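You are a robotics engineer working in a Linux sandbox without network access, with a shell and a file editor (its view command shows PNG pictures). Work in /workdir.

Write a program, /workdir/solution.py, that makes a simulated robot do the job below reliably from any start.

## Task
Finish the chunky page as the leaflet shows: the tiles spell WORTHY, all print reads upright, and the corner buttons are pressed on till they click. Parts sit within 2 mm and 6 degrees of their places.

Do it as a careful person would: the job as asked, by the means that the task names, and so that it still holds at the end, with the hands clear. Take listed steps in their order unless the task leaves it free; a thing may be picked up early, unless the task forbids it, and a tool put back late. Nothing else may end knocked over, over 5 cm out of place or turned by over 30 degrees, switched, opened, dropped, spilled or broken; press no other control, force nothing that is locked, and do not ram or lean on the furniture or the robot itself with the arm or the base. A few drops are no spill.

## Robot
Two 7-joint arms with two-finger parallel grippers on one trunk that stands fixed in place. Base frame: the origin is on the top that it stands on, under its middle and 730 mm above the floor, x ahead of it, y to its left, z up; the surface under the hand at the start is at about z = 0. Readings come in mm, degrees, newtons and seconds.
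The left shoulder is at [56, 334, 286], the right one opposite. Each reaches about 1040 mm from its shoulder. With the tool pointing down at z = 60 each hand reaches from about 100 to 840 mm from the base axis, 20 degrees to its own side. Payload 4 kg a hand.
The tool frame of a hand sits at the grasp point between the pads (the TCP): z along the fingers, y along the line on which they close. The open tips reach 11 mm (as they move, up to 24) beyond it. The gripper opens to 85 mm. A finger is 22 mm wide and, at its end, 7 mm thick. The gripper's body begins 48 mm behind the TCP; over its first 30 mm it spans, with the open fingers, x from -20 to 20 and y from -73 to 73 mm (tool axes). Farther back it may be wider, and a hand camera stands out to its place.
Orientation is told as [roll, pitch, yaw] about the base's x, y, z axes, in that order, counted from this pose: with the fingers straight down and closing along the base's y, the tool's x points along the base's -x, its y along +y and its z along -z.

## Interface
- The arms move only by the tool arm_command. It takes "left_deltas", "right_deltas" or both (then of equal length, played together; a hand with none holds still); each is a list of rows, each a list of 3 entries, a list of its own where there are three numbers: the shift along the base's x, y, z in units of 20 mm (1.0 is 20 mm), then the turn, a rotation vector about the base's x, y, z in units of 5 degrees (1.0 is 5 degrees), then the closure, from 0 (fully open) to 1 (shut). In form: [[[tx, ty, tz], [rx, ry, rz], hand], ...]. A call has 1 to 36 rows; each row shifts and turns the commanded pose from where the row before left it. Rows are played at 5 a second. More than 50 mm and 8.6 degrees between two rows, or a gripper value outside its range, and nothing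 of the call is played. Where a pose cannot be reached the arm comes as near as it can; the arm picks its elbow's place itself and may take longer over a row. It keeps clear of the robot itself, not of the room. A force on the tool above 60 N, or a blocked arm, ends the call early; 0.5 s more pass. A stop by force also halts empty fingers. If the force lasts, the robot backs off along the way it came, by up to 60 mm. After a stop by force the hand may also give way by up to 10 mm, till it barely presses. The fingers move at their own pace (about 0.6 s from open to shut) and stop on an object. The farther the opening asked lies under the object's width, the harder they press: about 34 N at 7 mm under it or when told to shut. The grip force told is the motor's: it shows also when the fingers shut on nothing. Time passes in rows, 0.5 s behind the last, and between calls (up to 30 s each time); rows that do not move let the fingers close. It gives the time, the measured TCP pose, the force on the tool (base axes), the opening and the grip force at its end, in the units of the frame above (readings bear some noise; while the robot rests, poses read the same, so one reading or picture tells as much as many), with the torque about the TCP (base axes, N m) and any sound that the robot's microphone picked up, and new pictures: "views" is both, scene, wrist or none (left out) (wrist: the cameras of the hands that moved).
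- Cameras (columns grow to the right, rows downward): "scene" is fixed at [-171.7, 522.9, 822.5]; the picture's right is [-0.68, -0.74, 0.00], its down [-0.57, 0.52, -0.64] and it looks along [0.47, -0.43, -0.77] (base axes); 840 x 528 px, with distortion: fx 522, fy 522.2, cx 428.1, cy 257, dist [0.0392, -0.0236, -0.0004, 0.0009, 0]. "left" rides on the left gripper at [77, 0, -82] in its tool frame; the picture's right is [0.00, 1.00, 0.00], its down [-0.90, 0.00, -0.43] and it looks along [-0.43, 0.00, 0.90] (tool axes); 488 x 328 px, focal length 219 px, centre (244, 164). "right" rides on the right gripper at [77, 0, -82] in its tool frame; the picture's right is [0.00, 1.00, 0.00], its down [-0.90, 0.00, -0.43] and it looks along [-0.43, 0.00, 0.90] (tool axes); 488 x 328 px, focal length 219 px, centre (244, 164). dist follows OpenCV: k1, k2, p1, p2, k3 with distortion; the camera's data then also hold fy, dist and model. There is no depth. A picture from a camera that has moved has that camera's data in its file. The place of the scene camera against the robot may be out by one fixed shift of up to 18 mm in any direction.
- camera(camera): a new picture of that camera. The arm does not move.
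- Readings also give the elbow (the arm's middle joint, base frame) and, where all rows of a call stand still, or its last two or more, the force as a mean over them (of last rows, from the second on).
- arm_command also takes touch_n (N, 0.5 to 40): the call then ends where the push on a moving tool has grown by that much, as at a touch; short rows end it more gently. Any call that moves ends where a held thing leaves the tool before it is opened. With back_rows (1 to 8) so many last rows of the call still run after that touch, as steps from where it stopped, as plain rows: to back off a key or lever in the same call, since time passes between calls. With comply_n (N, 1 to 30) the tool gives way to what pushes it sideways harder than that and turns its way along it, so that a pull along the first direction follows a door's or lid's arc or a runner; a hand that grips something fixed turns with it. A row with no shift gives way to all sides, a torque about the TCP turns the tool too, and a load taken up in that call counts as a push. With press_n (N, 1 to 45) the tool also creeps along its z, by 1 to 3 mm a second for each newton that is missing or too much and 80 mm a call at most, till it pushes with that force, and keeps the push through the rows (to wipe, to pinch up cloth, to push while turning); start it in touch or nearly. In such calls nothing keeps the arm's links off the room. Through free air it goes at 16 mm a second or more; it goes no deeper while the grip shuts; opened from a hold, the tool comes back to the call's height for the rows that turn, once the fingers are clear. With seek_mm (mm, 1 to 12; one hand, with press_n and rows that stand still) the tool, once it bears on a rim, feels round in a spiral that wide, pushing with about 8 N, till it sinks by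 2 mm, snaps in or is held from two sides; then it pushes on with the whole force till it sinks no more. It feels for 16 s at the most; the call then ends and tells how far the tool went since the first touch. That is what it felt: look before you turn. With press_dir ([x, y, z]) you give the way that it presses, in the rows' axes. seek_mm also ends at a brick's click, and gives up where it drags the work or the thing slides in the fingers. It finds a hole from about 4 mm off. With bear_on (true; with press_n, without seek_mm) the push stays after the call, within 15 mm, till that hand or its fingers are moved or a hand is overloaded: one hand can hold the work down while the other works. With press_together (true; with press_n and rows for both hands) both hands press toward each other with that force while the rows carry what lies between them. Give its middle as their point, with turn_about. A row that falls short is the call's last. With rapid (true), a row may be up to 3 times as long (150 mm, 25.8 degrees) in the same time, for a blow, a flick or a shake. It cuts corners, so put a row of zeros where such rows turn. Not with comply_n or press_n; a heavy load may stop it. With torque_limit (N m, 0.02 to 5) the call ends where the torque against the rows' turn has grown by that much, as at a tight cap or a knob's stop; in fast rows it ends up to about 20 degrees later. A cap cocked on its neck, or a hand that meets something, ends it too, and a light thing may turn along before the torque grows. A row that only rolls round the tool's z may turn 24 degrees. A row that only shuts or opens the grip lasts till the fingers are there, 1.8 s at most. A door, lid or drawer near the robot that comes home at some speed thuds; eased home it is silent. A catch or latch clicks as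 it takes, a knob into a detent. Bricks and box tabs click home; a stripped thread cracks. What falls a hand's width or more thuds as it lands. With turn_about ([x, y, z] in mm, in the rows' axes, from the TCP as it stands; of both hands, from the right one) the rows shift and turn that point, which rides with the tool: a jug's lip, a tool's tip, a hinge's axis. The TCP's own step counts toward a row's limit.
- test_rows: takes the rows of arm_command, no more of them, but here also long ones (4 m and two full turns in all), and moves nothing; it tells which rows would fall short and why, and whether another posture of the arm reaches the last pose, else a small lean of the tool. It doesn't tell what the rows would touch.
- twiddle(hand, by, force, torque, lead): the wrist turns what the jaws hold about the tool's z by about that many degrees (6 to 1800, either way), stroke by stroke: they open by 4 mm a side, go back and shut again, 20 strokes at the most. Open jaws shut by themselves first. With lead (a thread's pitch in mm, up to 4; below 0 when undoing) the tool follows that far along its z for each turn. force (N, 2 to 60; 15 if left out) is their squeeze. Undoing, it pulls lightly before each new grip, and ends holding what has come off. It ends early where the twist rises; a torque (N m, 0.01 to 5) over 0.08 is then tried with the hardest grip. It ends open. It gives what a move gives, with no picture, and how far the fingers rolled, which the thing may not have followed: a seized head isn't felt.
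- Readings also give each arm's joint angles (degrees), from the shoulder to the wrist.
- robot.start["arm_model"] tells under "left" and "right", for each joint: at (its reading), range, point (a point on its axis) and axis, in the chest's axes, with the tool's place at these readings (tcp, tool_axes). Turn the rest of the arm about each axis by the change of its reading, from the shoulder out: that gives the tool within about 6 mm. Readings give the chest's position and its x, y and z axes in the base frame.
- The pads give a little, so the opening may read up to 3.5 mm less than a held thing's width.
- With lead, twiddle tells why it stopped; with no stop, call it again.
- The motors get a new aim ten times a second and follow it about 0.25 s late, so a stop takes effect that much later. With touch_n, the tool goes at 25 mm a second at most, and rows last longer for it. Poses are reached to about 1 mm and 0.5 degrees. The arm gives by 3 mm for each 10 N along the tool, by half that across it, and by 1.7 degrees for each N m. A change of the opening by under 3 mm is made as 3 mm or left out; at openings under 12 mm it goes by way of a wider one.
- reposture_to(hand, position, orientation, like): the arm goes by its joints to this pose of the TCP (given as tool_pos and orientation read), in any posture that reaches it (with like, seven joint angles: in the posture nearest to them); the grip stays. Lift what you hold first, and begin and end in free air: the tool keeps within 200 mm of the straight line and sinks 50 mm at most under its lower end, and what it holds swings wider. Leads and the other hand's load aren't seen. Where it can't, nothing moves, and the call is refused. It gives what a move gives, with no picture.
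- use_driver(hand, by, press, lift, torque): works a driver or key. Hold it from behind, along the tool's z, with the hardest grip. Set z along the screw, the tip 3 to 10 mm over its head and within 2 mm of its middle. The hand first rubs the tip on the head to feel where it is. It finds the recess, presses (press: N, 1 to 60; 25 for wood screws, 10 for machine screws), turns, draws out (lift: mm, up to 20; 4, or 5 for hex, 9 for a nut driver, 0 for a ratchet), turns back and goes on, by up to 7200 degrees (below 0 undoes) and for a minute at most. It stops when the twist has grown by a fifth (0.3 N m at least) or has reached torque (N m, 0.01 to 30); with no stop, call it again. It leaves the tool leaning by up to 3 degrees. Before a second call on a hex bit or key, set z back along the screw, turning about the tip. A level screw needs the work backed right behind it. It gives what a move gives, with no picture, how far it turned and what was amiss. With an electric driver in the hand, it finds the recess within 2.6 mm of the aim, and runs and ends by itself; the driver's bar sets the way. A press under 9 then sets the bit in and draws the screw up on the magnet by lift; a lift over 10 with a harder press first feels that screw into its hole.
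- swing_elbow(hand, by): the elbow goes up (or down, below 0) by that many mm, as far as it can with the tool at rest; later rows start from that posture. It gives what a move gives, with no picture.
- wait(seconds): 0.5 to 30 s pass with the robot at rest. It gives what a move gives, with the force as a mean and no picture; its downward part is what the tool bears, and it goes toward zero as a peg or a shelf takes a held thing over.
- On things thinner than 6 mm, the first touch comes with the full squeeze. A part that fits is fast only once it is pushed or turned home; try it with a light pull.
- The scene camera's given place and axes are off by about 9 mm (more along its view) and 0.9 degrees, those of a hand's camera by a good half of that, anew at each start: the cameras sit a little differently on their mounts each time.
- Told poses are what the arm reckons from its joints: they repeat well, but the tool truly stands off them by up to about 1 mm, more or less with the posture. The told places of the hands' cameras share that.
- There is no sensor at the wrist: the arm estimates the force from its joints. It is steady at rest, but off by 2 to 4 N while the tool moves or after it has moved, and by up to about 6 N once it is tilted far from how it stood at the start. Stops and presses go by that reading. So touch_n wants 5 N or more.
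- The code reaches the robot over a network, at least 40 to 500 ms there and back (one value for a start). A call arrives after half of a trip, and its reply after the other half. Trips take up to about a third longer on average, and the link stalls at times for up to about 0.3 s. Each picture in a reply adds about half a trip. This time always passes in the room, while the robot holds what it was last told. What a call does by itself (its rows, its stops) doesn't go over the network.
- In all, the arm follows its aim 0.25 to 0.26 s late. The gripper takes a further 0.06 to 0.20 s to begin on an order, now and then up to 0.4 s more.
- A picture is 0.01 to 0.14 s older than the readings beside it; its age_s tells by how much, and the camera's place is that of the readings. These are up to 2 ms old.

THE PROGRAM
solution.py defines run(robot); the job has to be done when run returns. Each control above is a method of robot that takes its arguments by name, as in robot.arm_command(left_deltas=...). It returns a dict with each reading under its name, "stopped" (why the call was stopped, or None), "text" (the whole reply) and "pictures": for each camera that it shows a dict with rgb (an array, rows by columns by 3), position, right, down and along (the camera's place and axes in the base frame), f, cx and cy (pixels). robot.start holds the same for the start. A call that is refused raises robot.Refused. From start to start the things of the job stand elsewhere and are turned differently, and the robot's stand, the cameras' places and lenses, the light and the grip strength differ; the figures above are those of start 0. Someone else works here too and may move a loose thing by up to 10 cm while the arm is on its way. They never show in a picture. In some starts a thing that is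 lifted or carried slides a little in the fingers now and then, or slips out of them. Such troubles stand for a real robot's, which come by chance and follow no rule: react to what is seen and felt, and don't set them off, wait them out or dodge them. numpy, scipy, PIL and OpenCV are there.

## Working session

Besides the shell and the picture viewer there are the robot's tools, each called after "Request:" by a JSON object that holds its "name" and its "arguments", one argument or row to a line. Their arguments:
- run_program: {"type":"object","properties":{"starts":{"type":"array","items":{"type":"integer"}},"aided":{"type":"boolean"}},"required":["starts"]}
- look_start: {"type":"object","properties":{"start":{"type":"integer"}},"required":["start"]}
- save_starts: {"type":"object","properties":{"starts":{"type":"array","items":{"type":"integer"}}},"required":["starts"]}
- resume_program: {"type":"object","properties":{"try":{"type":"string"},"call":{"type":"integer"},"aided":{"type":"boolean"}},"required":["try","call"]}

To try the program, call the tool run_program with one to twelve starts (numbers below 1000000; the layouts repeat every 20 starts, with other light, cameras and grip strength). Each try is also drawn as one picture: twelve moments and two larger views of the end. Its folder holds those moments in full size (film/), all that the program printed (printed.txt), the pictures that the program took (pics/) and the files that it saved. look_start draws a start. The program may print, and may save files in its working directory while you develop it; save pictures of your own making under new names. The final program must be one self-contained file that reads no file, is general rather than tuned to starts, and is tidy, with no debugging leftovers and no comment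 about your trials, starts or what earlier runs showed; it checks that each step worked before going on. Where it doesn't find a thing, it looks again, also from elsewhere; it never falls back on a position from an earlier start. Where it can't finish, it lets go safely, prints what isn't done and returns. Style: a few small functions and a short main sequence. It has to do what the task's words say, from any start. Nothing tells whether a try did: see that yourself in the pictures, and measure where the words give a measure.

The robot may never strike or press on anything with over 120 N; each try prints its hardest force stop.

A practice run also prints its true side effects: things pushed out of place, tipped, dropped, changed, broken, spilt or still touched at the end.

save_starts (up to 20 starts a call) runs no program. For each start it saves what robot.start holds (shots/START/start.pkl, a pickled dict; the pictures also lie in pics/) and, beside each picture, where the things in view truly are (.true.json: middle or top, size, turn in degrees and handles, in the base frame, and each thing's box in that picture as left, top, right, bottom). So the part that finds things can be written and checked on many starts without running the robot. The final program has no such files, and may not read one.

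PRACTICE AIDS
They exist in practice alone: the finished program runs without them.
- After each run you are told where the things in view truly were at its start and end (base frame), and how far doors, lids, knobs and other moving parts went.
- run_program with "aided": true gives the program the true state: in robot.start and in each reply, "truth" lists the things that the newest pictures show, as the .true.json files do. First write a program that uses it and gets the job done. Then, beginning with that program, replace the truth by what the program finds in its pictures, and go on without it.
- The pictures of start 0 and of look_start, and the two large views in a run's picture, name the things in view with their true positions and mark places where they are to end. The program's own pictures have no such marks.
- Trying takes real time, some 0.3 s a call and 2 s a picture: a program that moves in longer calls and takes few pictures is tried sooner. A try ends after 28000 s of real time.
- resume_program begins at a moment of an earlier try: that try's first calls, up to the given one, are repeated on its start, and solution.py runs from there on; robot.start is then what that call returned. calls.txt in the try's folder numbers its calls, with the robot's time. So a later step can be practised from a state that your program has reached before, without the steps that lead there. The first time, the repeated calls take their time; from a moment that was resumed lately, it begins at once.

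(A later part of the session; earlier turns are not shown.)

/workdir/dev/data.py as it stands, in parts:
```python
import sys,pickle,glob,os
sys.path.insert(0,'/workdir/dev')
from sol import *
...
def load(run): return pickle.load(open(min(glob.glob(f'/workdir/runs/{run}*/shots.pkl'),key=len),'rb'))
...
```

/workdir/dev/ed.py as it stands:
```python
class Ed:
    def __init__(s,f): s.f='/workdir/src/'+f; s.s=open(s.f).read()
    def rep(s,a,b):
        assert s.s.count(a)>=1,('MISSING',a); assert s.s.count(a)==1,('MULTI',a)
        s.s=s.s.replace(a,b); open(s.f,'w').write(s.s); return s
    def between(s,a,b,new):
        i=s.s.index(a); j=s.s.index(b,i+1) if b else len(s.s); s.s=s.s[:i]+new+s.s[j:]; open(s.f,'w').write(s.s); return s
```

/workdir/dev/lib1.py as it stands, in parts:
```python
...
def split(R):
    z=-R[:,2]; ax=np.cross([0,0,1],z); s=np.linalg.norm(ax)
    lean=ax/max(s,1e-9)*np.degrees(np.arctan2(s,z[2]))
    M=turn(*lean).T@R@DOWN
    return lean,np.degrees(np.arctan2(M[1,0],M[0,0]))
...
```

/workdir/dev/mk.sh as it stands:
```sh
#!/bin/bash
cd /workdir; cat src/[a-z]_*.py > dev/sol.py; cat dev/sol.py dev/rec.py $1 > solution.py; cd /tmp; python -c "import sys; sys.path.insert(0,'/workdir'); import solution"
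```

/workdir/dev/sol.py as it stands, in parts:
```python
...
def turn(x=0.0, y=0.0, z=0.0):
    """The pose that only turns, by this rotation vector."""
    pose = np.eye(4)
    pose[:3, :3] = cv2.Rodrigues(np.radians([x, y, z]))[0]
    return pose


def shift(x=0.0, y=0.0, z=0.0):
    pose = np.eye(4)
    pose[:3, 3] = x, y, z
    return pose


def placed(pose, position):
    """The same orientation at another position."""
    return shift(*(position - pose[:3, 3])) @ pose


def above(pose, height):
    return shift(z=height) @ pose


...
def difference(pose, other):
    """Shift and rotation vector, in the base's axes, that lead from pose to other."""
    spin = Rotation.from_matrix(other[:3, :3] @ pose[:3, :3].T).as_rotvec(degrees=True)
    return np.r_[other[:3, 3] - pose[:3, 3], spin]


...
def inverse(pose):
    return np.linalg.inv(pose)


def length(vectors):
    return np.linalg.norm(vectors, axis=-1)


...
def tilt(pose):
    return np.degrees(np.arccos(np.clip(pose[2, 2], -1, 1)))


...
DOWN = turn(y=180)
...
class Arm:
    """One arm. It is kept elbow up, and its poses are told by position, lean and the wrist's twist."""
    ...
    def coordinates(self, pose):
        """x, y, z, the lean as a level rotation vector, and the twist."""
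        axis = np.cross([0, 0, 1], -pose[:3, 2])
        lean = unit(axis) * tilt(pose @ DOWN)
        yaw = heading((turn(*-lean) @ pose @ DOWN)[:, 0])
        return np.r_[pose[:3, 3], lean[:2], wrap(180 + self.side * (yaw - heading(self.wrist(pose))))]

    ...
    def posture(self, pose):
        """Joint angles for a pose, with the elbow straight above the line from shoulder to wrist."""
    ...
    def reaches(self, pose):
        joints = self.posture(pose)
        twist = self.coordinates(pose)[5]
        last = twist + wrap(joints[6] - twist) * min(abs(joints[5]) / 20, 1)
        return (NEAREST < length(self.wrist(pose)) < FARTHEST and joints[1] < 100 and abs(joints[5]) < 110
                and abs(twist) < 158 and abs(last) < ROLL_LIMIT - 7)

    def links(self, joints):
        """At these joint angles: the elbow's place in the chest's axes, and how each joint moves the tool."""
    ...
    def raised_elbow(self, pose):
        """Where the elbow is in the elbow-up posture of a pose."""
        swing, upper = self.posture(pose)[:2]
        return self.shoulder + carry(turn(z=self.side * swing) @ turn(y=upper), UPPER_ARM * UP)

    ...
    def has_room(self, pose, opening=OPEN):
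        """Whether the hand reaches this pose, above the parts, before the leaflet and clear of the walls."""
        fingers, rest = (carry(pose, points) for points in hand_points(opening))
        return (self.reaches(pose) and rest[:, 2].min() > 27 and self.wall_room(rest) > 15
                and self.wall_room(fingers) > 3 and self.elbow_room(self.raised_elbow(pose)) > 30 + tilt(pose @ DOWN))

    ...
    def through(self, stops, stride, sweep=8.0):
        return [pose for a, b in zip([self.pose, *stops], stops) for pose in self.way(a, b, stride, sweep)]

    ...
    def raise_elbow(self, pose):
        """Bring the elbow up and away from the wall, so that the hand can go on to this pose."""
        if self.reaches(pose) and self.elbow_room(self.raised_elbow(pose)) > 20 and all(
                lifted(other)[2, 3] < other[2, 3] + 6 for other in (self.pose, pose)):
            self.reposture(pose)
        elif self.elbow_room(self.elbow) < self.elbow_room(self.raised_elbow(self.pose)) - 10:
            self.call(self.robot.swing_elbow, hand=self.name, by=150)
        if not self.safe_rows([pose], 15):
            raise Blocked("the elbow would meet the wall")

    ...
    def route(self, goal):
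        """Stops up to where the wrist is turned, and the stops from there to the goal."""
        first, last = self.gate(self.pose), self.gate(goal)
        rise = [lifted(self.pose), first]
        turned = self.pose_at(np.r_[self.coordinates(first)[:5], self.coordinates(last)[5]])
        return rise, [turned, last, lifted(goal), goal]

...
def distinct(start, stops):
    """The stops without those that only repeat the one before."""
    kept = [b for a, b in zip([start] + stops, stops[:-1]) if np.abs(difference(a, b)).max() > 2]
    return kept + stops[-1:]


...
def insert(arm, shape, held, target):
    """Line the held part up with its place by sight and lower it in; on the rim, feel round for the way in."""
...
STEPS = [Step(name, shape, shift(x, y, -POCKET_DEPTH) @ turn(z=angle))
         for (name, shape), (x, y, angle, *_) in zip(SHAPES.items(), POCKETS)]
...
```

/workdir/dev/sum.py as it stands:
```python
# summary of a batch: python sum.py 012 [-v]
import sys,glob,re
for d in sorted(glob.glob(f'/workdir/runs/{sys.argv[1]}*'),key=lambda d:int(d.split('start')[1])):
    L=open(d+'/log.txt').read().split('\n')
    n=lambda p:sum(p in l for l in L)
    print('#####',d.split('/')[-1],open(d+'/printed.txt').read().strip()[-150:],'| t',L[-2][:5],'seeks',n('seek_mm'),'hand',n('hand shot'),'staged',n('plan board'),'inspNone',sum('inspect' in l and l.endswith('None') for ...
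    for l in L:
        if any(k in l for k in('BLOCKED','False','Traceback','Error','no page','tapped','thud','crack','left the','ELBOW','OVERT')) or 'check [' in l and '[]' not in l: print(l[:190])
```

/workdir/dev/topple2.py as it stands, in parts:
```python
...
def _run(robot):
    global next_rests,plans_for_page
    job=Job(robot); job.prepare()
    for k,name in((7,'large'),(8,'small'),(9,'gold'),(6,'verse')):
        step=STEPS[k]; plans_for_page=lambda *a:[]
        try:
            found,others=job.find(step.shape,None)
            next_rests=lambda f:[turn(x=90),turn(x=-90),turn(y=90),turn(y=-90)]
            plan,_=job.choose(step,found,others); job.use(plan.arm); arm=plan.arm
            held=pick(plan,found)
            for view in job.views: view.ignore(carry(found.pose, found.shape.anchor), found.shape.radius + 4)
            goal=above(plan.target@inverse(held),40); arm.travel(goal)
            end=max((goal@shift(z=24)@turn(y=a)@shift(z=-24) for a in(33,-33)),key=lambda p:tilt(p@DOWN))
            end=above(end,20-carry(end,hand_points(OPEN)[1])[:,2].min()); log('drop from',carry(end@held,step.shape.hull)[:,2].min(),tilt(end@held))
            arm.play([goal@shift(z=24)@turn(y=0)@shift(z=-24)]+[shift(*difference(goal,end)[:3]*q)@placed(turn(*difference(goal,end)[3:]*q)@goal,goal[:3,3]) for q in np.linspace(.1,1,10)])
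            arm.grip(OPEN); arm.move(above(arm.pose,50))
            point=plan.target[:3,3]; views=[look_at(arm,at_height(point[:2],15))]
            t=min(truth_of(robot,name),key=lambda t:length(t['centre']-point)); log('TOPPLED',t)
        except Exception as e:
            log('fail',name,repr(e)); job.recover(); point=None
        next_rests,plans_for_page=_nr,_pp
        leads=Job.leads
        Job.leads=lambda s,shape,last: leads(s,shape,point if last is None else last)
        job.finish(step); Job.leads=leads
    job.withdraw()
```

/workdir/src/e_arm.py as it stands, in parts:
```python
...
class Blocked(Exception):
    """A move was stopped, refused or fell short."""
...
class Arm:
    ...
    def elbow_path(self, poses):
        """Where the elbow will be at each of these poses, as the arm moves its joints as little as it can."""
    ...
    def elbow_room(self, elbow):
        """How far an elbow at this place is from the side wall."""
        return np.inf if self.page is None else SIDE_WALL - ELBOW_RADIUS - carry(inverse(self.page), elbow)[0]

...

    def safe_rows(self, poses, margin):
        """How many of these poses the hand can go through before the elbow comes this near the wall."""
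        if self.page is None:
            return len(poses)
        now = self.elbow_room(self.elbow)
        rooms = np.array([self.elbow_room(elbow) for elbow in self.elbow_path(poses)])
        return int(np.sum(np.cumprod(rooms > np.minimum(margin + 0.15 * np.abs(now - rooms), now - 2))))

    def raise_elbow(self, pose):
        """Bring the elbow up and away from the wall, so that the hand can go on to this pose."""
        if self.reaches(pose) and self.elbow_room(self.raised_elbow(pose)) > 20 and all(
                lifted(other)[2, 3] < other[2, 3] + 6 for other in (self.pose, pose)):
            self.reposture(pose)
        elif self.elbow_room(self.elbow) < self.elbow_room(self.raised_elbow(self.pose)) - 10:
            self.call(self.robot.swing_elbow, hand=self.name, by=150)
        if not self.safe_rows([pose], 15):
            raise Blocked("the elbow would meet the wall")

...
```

```bash
cd /workdir && cat > dev/t44.py <<'E'
from data import *
d=load('023_start35'); page=d['arms']['right']['page']
st=pickle.load(open('/workdir/shots/15/start.pkl','rb'))
arm=Arm(SimpleNamespace(start=st),'right'); arm.page=page
def P_(pos,rpy):
    P=shift(*pos); P[:3,:3]=Rotation.from_euler('xyz',rpy,degrees=True).as_matrix(); return P@DOWN
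T=d['trace']; pk=next(x for x in T if 594<x[0]<595.5); now=next(x for x in T if 604<x[0]<605)
tool=P_(pk[3],pk[4]); found=shift(449,-167,8)@turn(z=-94)
arm.pose=P_(now[3],now[4]); arm.joints=np.array(now[5]); arm.elbow=np.array(now[6])
for rest in [turn(x=90), turn(x=-90), turn(y=90), turn(y=-90)]:
  for yaw in range(0,360,30):
    target=placed(turn(z=yaw)@page@STEPS[9].place@rest,np.array([365,31,31.]))
    goal=above(target@inverse(found)@tool,40); c=arm.coordinates(goal)
    if abs(c[5]+78)<8 and tilt(goal@DOWN)<70:
        print(c.round(),arm.posture(goal).round(),arm.has_room(goal,40))
        leave,arrive=arm.route(goal); poses=arm.through(distinct(arm.pose,arrive),40)
        j=arm.joints
        for p,q in zip([arm.pose]+poses,poses):
            step=difference(p,q)
            for _ in range(8): j=j+np.linalg.pinv(arm.links(j)[1])@step/8
            print('  ',arm.coordinates(q).round(),j.round(),arm.posture(q).round())
E
OMP_NUM_THREADS=1 python dev/t44.py
```

```text
[337.  26.  81.  10. -59. -77.] [ 88.  51.   0. 132. -76. -61.  -3.] True
   [ 389. -108.   80.   -0.   -0.  -78.] [ 34.  31.   0. 114.  -0.  35. -77.] [ 34.  31.   0. 114.   0.  35. -78.]
   [376. -74.  80.  -0.  -0. -78.] [ 38.  32.  -1. 112.   1.  36. -78.] [ 39.  32.   0. 112.   0.  36. -78.]
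   [363. -41.  80.  -0.  -0. -77.] [ 42.  33.  -2. 110.   2.  37. -79.] [ 44.  33.   0. 110.   0.  37. -78.]
   [350.  -8.  80.  -0.  -0. -77.] [ 46.  34.  -3. 107.   3.  39. -80.] [ 48.  34.   0. 107.   0.  39. -77.]
   [337.  26.  81.   0.   0. -77.] [ 49.  36.  -4. 104.   4.  41. -80.] [ 52.  36.   0. 104.  -0.  41. -77.]
   [337.  26.  81.   1.  -7. -77.] [ 55.  33.  -0. 109.   9.  33. -84.] [ 55.  34.   0. 109.   9.  33. -84.]
   [337.  26.  81.   2. -13. -77.] [ 63.  32.   6. 114.  15.  26. -90.] [ 59.  32.   0. 114.  22.  27. -97.]
   [337.  26.  81.   3. -20. -77.] [ 74.  32.  15. 119.  23.  19. -97.] [  63.   32.    0.  118.   43.   24. -116.]
   [337.  26.  81.   5. -26. -77.] [  88.   34.   28.  123.   30.   12. -104.] [  67.   32.    0.  122.   67.   24. -139.]
   [337.  26.  81.   6. -33. -77.] [ 102.   39.   43.  127.   33.    5. -108.] [  71.   34.    0.  126.   85.   29. -157.]
   [337.  26.  81.   7. -39. -77.] [ 113.   47.   54.  130.   33.   -2. -110.] [ 76.  37.   0. 129. -84. -36.  11.]
   [337.  26.  81.   8. -46. -77.] [ 121.   57.   62.  132.   30.   -7. -111.] [ 80.  41.   0. 131. -78. -44.   4.]
   [337.  26.  81.   9. -52. -77.] [ 128.   66.   66.  134.   27.  -10. -112.] [ 84.  46.   0. 132. -76. -53.  -0.]
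   [337.  26.  81.  10. -59. -77.] [ 133.   76.   68.  134.   24.  -11. -113.] [ 88.  51.   0. 132. -76. -61.  -3.]
   [337.  26.  81.  10. -59. -77.] [ 133.   76.   68.  134.   24.  -11. -113.] [ 88.  51.   0. 132. -76. -61.  -3.]
```

```bash
cd /workdir && cat > dev/t45.py <<'E'
from data import *
def P_(pos,rpy):
    P=shift(*pos); P[:3,:3]=Rotation.from_euler('xyz',rpy,degrees=True).as_matrix(); return P@DOWN
for run in sorted(glob.glob('/workdir/runs/02[0123]_*')):
    run=run.split('/')[-1]; d=load(run)
    if not d.get('trace'): continue
    st=pickle.load(open('/workdir/shots/%d/start.pkl'%(int(run.split('start')[1])%20),'rb'))
    arm=Arm(SimpleNamespace(start=st),'right')
    D=[(round(length(np.array(e)-arm.raised_elbow(P_(pos,rpy)))),round(t),round(j[2]),round(pos[2]),round(tilt(P_(pos,rpy)@DOWN))) for t,k,n,pos,rpy,j,e in d['trace']]
    print(run,len(D),[sum(x[0]>q for x in D) for q in(100,150,200,250)],sorted(D)[::-1][:4])
E
OMP_NUM_THREADS=1 python dev/t45.py
```

```text
020_start30 197 [0, 0, 0, 0] [(76, 237, -26, 79, 0), (67, 232, -34, 37, 30), (67, 231, -34, 37, 30), (67, 230, -34, 37, 30)]
020_start37 467 [8, 0, 0, 0] [(145, 2106, 52, 84, 30), (145, 2105, 52, 84, 30), (121, 1460, -28, 32, 45), (120, 1462, -28, 32, 45)]
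020_start41 194 [0, 0, 0, 0] [(64, 482, -23, 80, 0), (61, 479, -22, 38, 0), (61, 477, -22, 38, 0), (61, 475, -22, 54, 0)]
020_start58 234 [8, 6, 0, 0] [(181, 931, 43, 32, 45), (180, 934, 43, 32, 45), (180, 932, 43, 33, 45), (178, 928, 45, 57, 45)]
020_start67 253 [6, 0, 0, 0] [(104, 492, -31, 70, 0), (103, 493, -31, 71, 1), (102, 499, -29, 39, 0), (102, 497, -29, 39, 0)]
020_start69 255 [0, 0, 0, 0] [(86, 764, -24, 53, 1), (86, 763, -25, 65, 0), (85, 788, -25, 76, 1), (85, 787, -25, 76, 1)]
021_start1 325 [18, 8, 0, 0] [(188, 409, 52, 39, 30), (185, 407, 51, 39, 30), (178, 405, 52, 52, 30), (168, 404, 52, 66, 30)]
021_start19 296 [12, 10, 0, 0] [(180, 896, 50, 37, 30), (180, 895, 50, 37, 30), (180, 894, 50, 37, 30), (170, 892, 51, 51, 30)]
021_start26 295 [19, 7, 7, 6] [(274, 592, -60, 49, 60), (271, 591, -60, 40, 60), (271, 590, -60, 40, 60), (271, 589, -60, 40, 60)]
021_start49 320 [29, 12, 6, 6] [(303, 586, -61, 47, 60), (303, 584, -60, 39, 60), (302, 586, -60, 40, 60), (302, 584, -60, 40, 60)]
022_start1 242 [8, 0, 0, 0] [(143, 449, -37, 37, 30), (143, 448, -37, 37, 30), (141, 451, -36, 38, 30), (141, 445, -39, 64, 30)]
022_start26 392 [15, 6, 6, 0] [(231, 941, 53, 32, 45), (230, 942, 53, 32, 45), (229, 943, 53, 30, 45), (225, 938, 55, 59, 45)]
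022_start34 265 [16, 9, 6, 6] [(285, 399, -61, 50, 60), (285, 397, -61, 44, 61), (285, 395, -61, 44, 61), (285, 394, -61, 44, 60)]
022_start35 321 [9, 0, 0, 0] [(149, 632, -44, 76, 30), (137, 572, -42, 82, 0), (137, 571, -41, 81, 0), (136, 570, -41, 81, 0)]
023_start26 339 [2, 0, 0, 0] [(111, 1520, -40, 78, 15), (111, 1519, -40, 78, 15), (99, 196, -31, 83, 27), (99, 195, -31, 83, 27)]
023_start29 291 [10, 7, 6, 6] [(346, 365, 62, 31, 60), (346, 364, 62, 31, 60), (341, 362, 62, 38, 60), (335, 359, 62, 47, 60)]
023_start34 254 [4, 1, 0, 0] [(154, 236, 54, 134, 0), (135, 232, 65, 134, 91), (113, 228, 64, 84, 91), (112, 230, 64, 84, 91)]
023_start35 267 [8, 2, 2, 1] [(298, 613, -77, 80, 12), (205, 608, -59, 83, 0), (150, 498, 50, 81, 0), (150, 492, 50, 81, 0)]
```

```bash
cd /workdir && cat > /tmp/e3.py <<'E'
import sys; sys.path.insert(0,'/workdir/dev')
from ed import *
e=Ed('e_arm.py')
e.between('    def safe_rows(','    def raise_elbow(','''    def safe_rows(self, poses, margin):
        """How many of these poses the hand can go through before the elbow swings wide or this near the wall."""
        if self.page is None:
            return len(poses)
        elbows = np.array([self.elbow, *self.elbow_path(poses)])
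        rooms = np.array(list(map(self.elbow_room, elbows)))
        swings = length(elbows - list(map(self.raised_elbow, [self.pose] + poses)))
        clear = rooms > np.minimum(margin + 0.15 * np.abs(rooms[0] - rooms), rooms[0] - 2)
        return int(np.sum(np.cumprod(clear & (swings < max(swings[0] + 25, 200))))) - 1

''')
e.rep('''        elif self.elbow_room(self.elbow) < self.elbow_room(self.raised_elbow(self.pose)) - 10:
''','''        elif length(self.elbow - self.raised_elbow(self.pose)) > 15:
''')
e.rep('''raise Blocked("the elbow would meet the wall")''','''raise Blocked("there is no room for the elbow")''')
E
python /tmp/e3.py; dev/mk.sh dev/topple2.py; cat >> dev/t44.py <<'E'
        print('safe',arm.safe_rows(poses,30),len(poses))
E
OMP_NUM_THREADS=1 python dev/t44.py | tail -1; grep -n "swing" runs/02[123]*/log.txt | head
```

```text
safe 11 15
runs/021_start1/log.txt:26: 312    ! swing_elbow call 156  ['right hand out of reach, approached as far as the arm can: row 1']
runs/021_start1/log.txt:27: 312    swing [254.0, -381.1, 655.9]
runs/021_start1/log.txt:28: 314    ! swing_elbow call 158  ['right hand out of reach, approached as far as the arm can: row 1']
runs/021_start1/log.txt:29: 314    swing [263.0, -384.0, 651.1]
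runs/021_start1/log.txt:33: 321    ! swing_elbow call 164  ['right hand out of reach, approached as far as the arm can: row 1']
runs/021_start1/log.txt:34: 321    swing [316.1, -406.2, 610.9]
runs/021_start1/log.txt:36: 341    ! swing_elbow call 170  ['right hand out of reach, approached as far as the arm can: row 1']
runs/021_start1/log.txt:37: 341    swing [281.0, -316.1, 643.8]
runs/021_start1/log.txt:38: 344    ! swing_elbow call 172  ['right hand out of reach, approached as far as the arm can: row 1']
runs/021_start1/log.txt:39: 344    swing [342.0, -342.1, 598.1]
```

```bash
cd /workdir && cat > /tmp/e4.py <<'E'
import sys; sys.path.insert(0,'/workdir/dev')
from ed import *
e=Ed('e_arm.py')
e.rep('''        if self.reaches(pose) and self.elbow_room(self.raised_elbow(pose)) > 20 and all(''','''        raised = self.raised_elbow(self.pose)
        if self.reaches(pose) and self.elbow_room(self.raised_elbow(pose)) > 20 and all(''')
e.rep('''        elif length(self.elbow - self.raised_elbow(self.pose)) > 15:
''','''        elif length(self.elbow - raised) > 15 and self.elbow_room(raised) > min(self.elbow_room(self.elbow), 20):
''')
E
python /tmp/e4.py; sed -i "s/for k,name in((7,'large'),(8,'small'),(9,'gold'),(6,'verse')):/for k,name in((7,'large'),(8,'small'),(9,'gold')):/" dev/topple2.py; dev/mk.sh dev/topple2.py; awk 'length>120' dev/sol.py
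```

```text
(no output)
```

Request:
{"name": "run_program", "arguments": {
  "starts": [35,29,34,26],
  "aided": true
}}

```text
start 35: the program ran to its end; ended at 642 s after 340 calls; force stops 0; side effects: none; picture: runs/024_start35/film.png
truly, at the start (base frame, mm): pink letter tile middle [190.0, 452.0, 15.0], turned -15.0 degrees; orange letter tile middle [392.0, 342.0, 15.0], turned 60.0 degrees; yellow letter tile middle [415.0, 488.0, 15.0], turned -121.0 degrees; green letter tile middle [132.0, 588.0, 7.0], turned 71.0 degrees; teal letter tile middle [187.0, 552.0, 15.0], turned -166.0 degrees; blue letter tile middle [303.0, 482.0, 15.0], turned -96.0 degrees; verse plaque middle [395.0, 420.0, 15.0], turned -90.0 degrees; large chunky butterfly middle [437.0, 140.0, 16.0], turned 55.0 degrees; small chunky butterfly middle [280.0, -159.0, 16.0], turned 42.0 degrees; gold chunky butterfly middle [450.0, -167.0, 16.0], turned -94.0 degrees; corner button middle [430.0, 10.0, 13.0], turned -105.0 degrees; corner button middle [408.0, -131.0, 13.0], turned -16.0 degrees; corner button middle [250.0, -76.0, 13.0], turned -147.0 degrees; corner button middle [159.0, -3.0, 13.0], turned -87.0 degrees; shut green tin middle [307.0, 675.0, 11.0], turned -85.0 degrees; page leaflet middle [579.0, 203.0, 133.0], turned -91.0 degrees
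truly, at the end (base frame, mm): pink letter tile middle [190.0, 452.0, 15.0], turned -15.0 degrees; orange letter tile middle [392.0, 342.0, 15.0], turned 60.0 degrees; yellow letter tile middle [415.0, 488.0, 15.0], turned -121.0 degrees; green letter tile middle [132.0, 588.0, 7.0], turned 71.0 degrees; teal letter tile middle [187.0, 552.0, 15.0], turned -166.0 degrees; blue letter tile middle [303.0, 482.0, 15.0], turned -96.0 degrees; verse plaque middle [395.0, 420.0, 15.0], turned -90.0 degrees; large chunky butterfly middle [298.0, 219.0, 18.0], turned -70.0 degrees; small chunky butterfly middle [239.0, 217.0, 18.0], turned -110.0 degrees; gold chunky butterfly middle [209.0, 169.0, 18.0], turned -80.0 degrees; corner button middle [430.0, 10.0, 13.0], turned -105.0 degrees; corner button middle [408.0, -131.0, 13.0], turned -16.0 degrees; corner button middle [250.0, -76.0, 13.0], turned -147.0 degrees; corner button middle [159.0, -3.0, 13.0], turned -87.0 degrees; shut green tin middle [307.0, 675.0, 11.0], turned -85.0 degrees; blue ribbon reel middle [295.0, -315.0, 9.0], turned -90.0 degrees

start 29: the program ran to its end; ended at 668 s after 324 calls; force stops 0; side effects: none; picture: runs/024_start29/film.png
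truly, at the start (base frame, mm): pink letter tile middle [285.0, 419.0, 15.0], turned 69.0 degrees; orange letter tile middle [472.0, 125.0, 15.0], turned -96.0 degrees; yellow letter tile middle [410.0, 382.0, 15.0], turned 128.0 degrees; green letter tile middle [304.0, 518.0, 15.0], turned -167.0 degrees; teal letter tile middle [244.0, 546.0, 7.0], turned -35.0 degrees; blue letter tile middle [417.0, 484.0, 15.0], turned -81.0 degrees; verse plaque middle [507.0, 406.0, 15.0], turned 54.0 degrees; large chunky butterfly middle [487.0, -20.0, 16.0], turned 161.0 degrees; small chunky butterfly middle [498.0, -251.0, 16.0], turned 152.0 degrees; gold chunky butterfly middle [311.0, -244.0, 16.0], turned -136.0 degrees; corner button middle [378.0, -1.0, 13.0], turned 59.0 degrees; corner button middle [383.0, -197.0, 13.0], turned 38.0 degrees; corner button middle [213.0, -227.0, 13.0], turned 171.0 degrees; corner button middle [244.0, -14.0, 13.0], turned -46.0 degrees; chunky page middle [335.0, 130.0, 14.0], turned -90.0 degrees; blue project board middle [355.0, 130.0, 8.0], turned -90.0 degrees
truly, at the end (base frame, mm): pink letter tile middle [285.0, 419.0, 15.0], turned 69.0 degrees; orange letter tile middle [472.0, 125.0, 15.0], turned -96.0 degrees; yellow letter tile middle [410.0, 382.0, 15.0], turned 128.0 degrees; green letter tile middle [304.0, 518.0, 15.0], turned -167.0 degrees; teal letter tile middle [244.0, 546.0, 7.0], turned -35.0 degrees; blue letter tile middle [417.0, 484.0, 15.0], turned -81.0 degrees; verse plaque middle [507.0, 406.0, 15.0], turned 54.0 degrees; large chunky butterfly middle [347.0, 168.0, 18.0], turned -69.0 degrees; small chunky butterfly middle [289.0, 166.0, 18.0], turned -111.0 degrees; gold chunky butterfly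 middle [258.0, 118.0, 18.0], turned -80.0 degrees; corner button middle [378.0, -1.0, 13.0], turned 59.0 degrees; corner button middle [383.0, -197.0, 13.0], turned 38.0 degrees; corner button middle [213.0, -227.0, 13.0], turned 171.0 degrees; corner button middle [244.0, -14.0, 13.0], turned -46.0 degrees; shut green tin middle [357.0, 625.0, 11.0], turned -85.0 degrees; blue ribbon reel middle [345.0, -365.0, 9.0], turned -90.0 degrees

start 34: the program ran to its end; ended at 792 s after 376 calls; force stops 0; side effects: none; picture: runs/024_start34/film.png
truly, at the start (base frame, mm): pink letter tile middle [282.0, 404.0, 15.0], turned -104.0 degrees; orange letter tile middle [370.0, 261.0, 15.0], turned 96.0 degrees; yellow letter tile middle [381.0, 390.0, 15.0], turned 105.0 degrees; green letter tile middle [181.0, 71.0, 10.0], turned 152.0 degrees; teal letter tile middle [199.0, 491.0, 15.0], turned -157.0 degrees; blue letter tile middle [358.0, 496.0, 15.0], turned -66.0 degrees; verse plaque middle [473.0, 387.0, 15.0], turned -70.0 degrees; large chunky butterfly middle [366.0, -84.0, 16.0], turned 101.0 degrees; small chunky butterfly middle [332.0, -165.0, 16.0], turned 141.0 degrees; gold chunky butterfly middle [371.0, -236.0, 16.0], turned -42.0 degrees; corner button middle [335.0, -25.0, 13.0], turned -74.0 degrees; corner button middle [524.0, -200.0, 5.0], turned -110.0 degrees; corner button middle [181.0, -5.0, 5.0], turned -47.0 degrees; corner button middle [184.0, -93.0, 5.0], turned -89.0 degrees; chunky page middle [335.0, 130.0, 14.0], turned -90.0 degrees; blue project board middle [355.0, 130.0, 8.0], turned -90.0 degrees
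truly, at the end (base frame, mm): pink letter tile middle [282.0, 404.0, 15.0], turned -104.0 degrees; orange letter tile middle [370.0, 261.0, 15.0], turned 96.0 degrees; yellow letter tile middle [381.0, 390.0, 15.0], turned 105.0 degrees; green letter tile middle [181.0, 71.0, 10.0], turned 152.0 degrees; teal letter tile middle [199.0, 491.0, 15.0], turned -157.0 degrees; blue letter tile middle [358.0, 496.0, 15.0], turned -66.0 degrees; verse plaque middle [473.0, 387.0, 15.0], turned -70.0 degrees; large chunky butterfly middle [348.0, 169.0, 18.0], turned -70.0 degrees; small chunky butterfly middle [291.0, 167.0, 18.0], turned -110.0 degrees; gold chunky butterfly middle [260.0, 119.0, 18.0], turned -80.0 degrees; corner button middle [336.0, -24.0, 13.0], turned -73.0 degrees; corner button middle [524.0, -200.0, 5.0], turned -110.0 degrees; corner button middle [181.0, -5.0, 5.0], turned -47.0 degrees; corner button middle [184.0, -93.0, 5.0], turned -89.0 degrees; shut green tin middle [357.0, 625.0, 11.0], turned -85.0 degrees; blue ribbon reel middle [345.0, -365.0, 9.0], turned -90.0 degrees

start 26: the program ran to its end; ended at 1339 s after 703 calls; force stops 0; side effects: none; picture: runs/024_start26/film.png
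truly, at the start (base frame, mm): pink letter tile middle [286.0, 401.0, 15.0], turned -95.0 degrees; orange letter tile middle [480.0, 255.0, 15.0], turned 25.0 degrees; yellow letter tile middle [396.0, 572.0, 15.0], turned 144.0 degrees; green letter tile middle [196.0, 376.0, 15.0], turned 38.0 degrees; teal letter tile middle [104.0, 506.0, 7.0], turned 56.0 degrees; blue letter tile middle [389.0, 522.0, 15.0], turned 178.0 degrees; verse plaque middle [500.0, 489.0, 15.0], turned -150.0 degrees; large chunky butterfly middle [471.0, -28.0, 16.0], turned -50.0 degrees; small chunky butterfly middle [502.0, -152.0, 16.0], turned 40.0 degrees; gold chunky butterfly middle [479.0, -217.0, 16.0], turned -179.0 degrees; corner button middle [466.0, 77.0, 13.0], turned -101.0 degrees; corner button middle [332.0, -167.0, 13.0], turned 179.0 degrees; corner button middle [262.0, -195.0, 13.0], turned -46.0 degrees; corner button middle [262.0, 64.0, 13.0], turned 43.0 degrees; chunky page middle [335.0, 180.0, 14.0], turned -90.0 degrees; blue project board middle [355.0, 180.0, 8.0], turned -90.0 degrees
truly, at the end (base frame, mm): pink letter tile middle [286.0, 401.0, 15.0], turned -95.0 degrees; orange letter tile middle [480.0, 255.0, 15.0], turned 25.0 degrees; yellow letter tile middle [396.0, 572.0, 15.0], turned 144.0 degrees; green letter tile middle [196.0, 376.0, 15.0], turned 38.0 degrees; teal letter tile middle [104.0, 506.0, 7.0], turned 56.0 degrees; blue letter tile middle [389.0, 522.0, 15.0], turned 178.0 degrees; verse plaque middle [500.0, 489.0, 15.0], turned -150.0 degrees; large chunky butterfly middle [348.0, 218.0, 18.0], turned -70.0 degrees; small chunky butterfly middle [289.0, 216.0, 18.0], turned -110.0 degrees; gold chunky butterfly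 middle [259.0, 167.0, 18.0], turned -80.0 degrees; corner button middle [466.0, 77.0, 13.0], turned -101.0 degrees; corner button middle [332.0, -167.0, 13.0], turned 179.0 degrees; corner button middle [262.0, -195.0, 13.0], turned -46.0 degrees; corner button middle [262.0, 64.0, 13.0], turned 43.0 degrees; shut green tin middle [357.0, 675.0, 11.0], turned -85.0 degrees; blue ribbon reel middle [345.0, -315.0, 9.0], turned -90.0 degrees
```

```bash
cd /workdir; python dev/sum.py 024 | cut -c1-230; grep -h "leant\|outside" runs/024_*/log.txt | cut -c1-260 | head -20; grep -c "raise elbow" runs/024_*/log.txt
```

```text
##### 024_start26  | t 1339  seeks 1 hand 3 staged 7 inspNone 13 ['== gold butterfly True real 1411 cpu 195'] ['calls 703 minroom 20.97 rss 466']
  87    ELBOW ROOM 33.77 arm_command
  88    ELBOW ROOM 29.88 reposture_to
 210    ELBOW ROOM 25.98 arm_command
 212    ELBOW ROOM 20.97 arm_command
 213   BLOCKED there is no room for the elbow in ['play', 'raise_elbow', 'raise_elbow'] shot 15
 392   BLOCKED the pose is out of reach in ['_run', 'travel', 'move'] shot 29
 855   BLOCKED the fingers didn't close on the part in ['pick', 'close_on', 'close_on'] shot 69
 975   BLOCKED the pose is out of reach in ['set_down', 'travel', 'move'] shot 77
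1008   BLOCKED the part is no longer where it was seen in ['finish', 'advance', 'pick'] shot 79
1084   BLOCKED the part is no longer where it was seen in ['finish', 'advance', 'pick'] shot 86
1176   BLOCKED the pose is out of reach in ['run', '_run', 'move'] shot 94
1237  inspect gold butterfly [338 86] left shot 100 ([371, 41, 8, 107, 0], 'OVERTURNED', [2.29], [])
1270   BLOCKED the pose is out of reach in ['set_down', 'let_go', 'move'] shot 101
1273   BLOCKED the pose is out of reach in ['recover', 'back_out', 'move'] shot 101
##### 024_start29  | t  667  seeks 0 hand 3 staged 6 inspNone 0 ['== gold butterfly True real 655 cpu 73'] ['calls 324 minroom 8.81 rss 437']
 253  inspect large butterfly [315 -20] right shot 18 ([292, 16, 8, -58, 0], 'OVERTURNED', [2.36], ['button'])
 393   BLOCKED the fingers didn't close on the part in ['pick', 'close_on', 'close_on'] shot 27
 497    ELBOW ROOM 36.90 arm_command
 505    ELBOW ROOM 25.69 arm_command
 510    ELBOW ROOM 8.81 arm_command
 523  inspect gold butterfly [390 -70] right shot 37 ([407, -104, 8, -72, 0], 'OVERTURNED', [2.32], [])
##### 024_start34  | t  791  seeks 1 hand 3 staged 8 inspNone 0 ['== gold butterfly True real 820 cpu 75'] ['calls 376 minroom 40.26 rss 437']
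 250  inspect large butterfly [415 -20] right shot 18 ([389, 16, 8, -51, 0], 'OVERTURNED', [2.26], ['button'])
 406  inspect small butterfly [290 280] left shot 28 ([273, 246, 8, -150, 0], 'OVERTURNED', [2.25], [])
 654  inspect gold butterfly [341 -95] right shot 42 ([325, -57, 8, -58, 0], 'OVERTURNED', [2.24], ['button'])
##### 024_start35  | t  641  seeks 0 hand 3 staged 3 inspNone 9 ['== gold butterfly True real 643 cpu 100'] ['calls 340 minroom 28.03 rss 462']
  75    ELBOW ROOM 35.60 arm_command
  90    ELBOW ROOM 31.46 arm_command
 211   BLOCKED the pose is out of reach in ['_run', 'travel', 'move'] shot 15
 361   BLOCKED the pose is out of reach in ['_run', 'travel', 'move'] shot 29
 551   BLOCKED it found no way there; nothing moved in ['raise_elbow', 'reposture', 'call'] shot 44
 641    ELBOW ROOM 28.03 arm_command
1173    ! arm_command call 612  ['right hand out of reach, approached as far as the arm can: row 11 (row 11: joint 6 at its end (1 is at the shoulder); short by 2.0 mm and 3.0 degrees)', 'the right forearm leant on something, up to 13 N']
runs/024_start26/log.txt:11
runs/024_start29/log.txt:4
runs/024_start34/log.txt:0
runs/024_start35/log.txt:2
```

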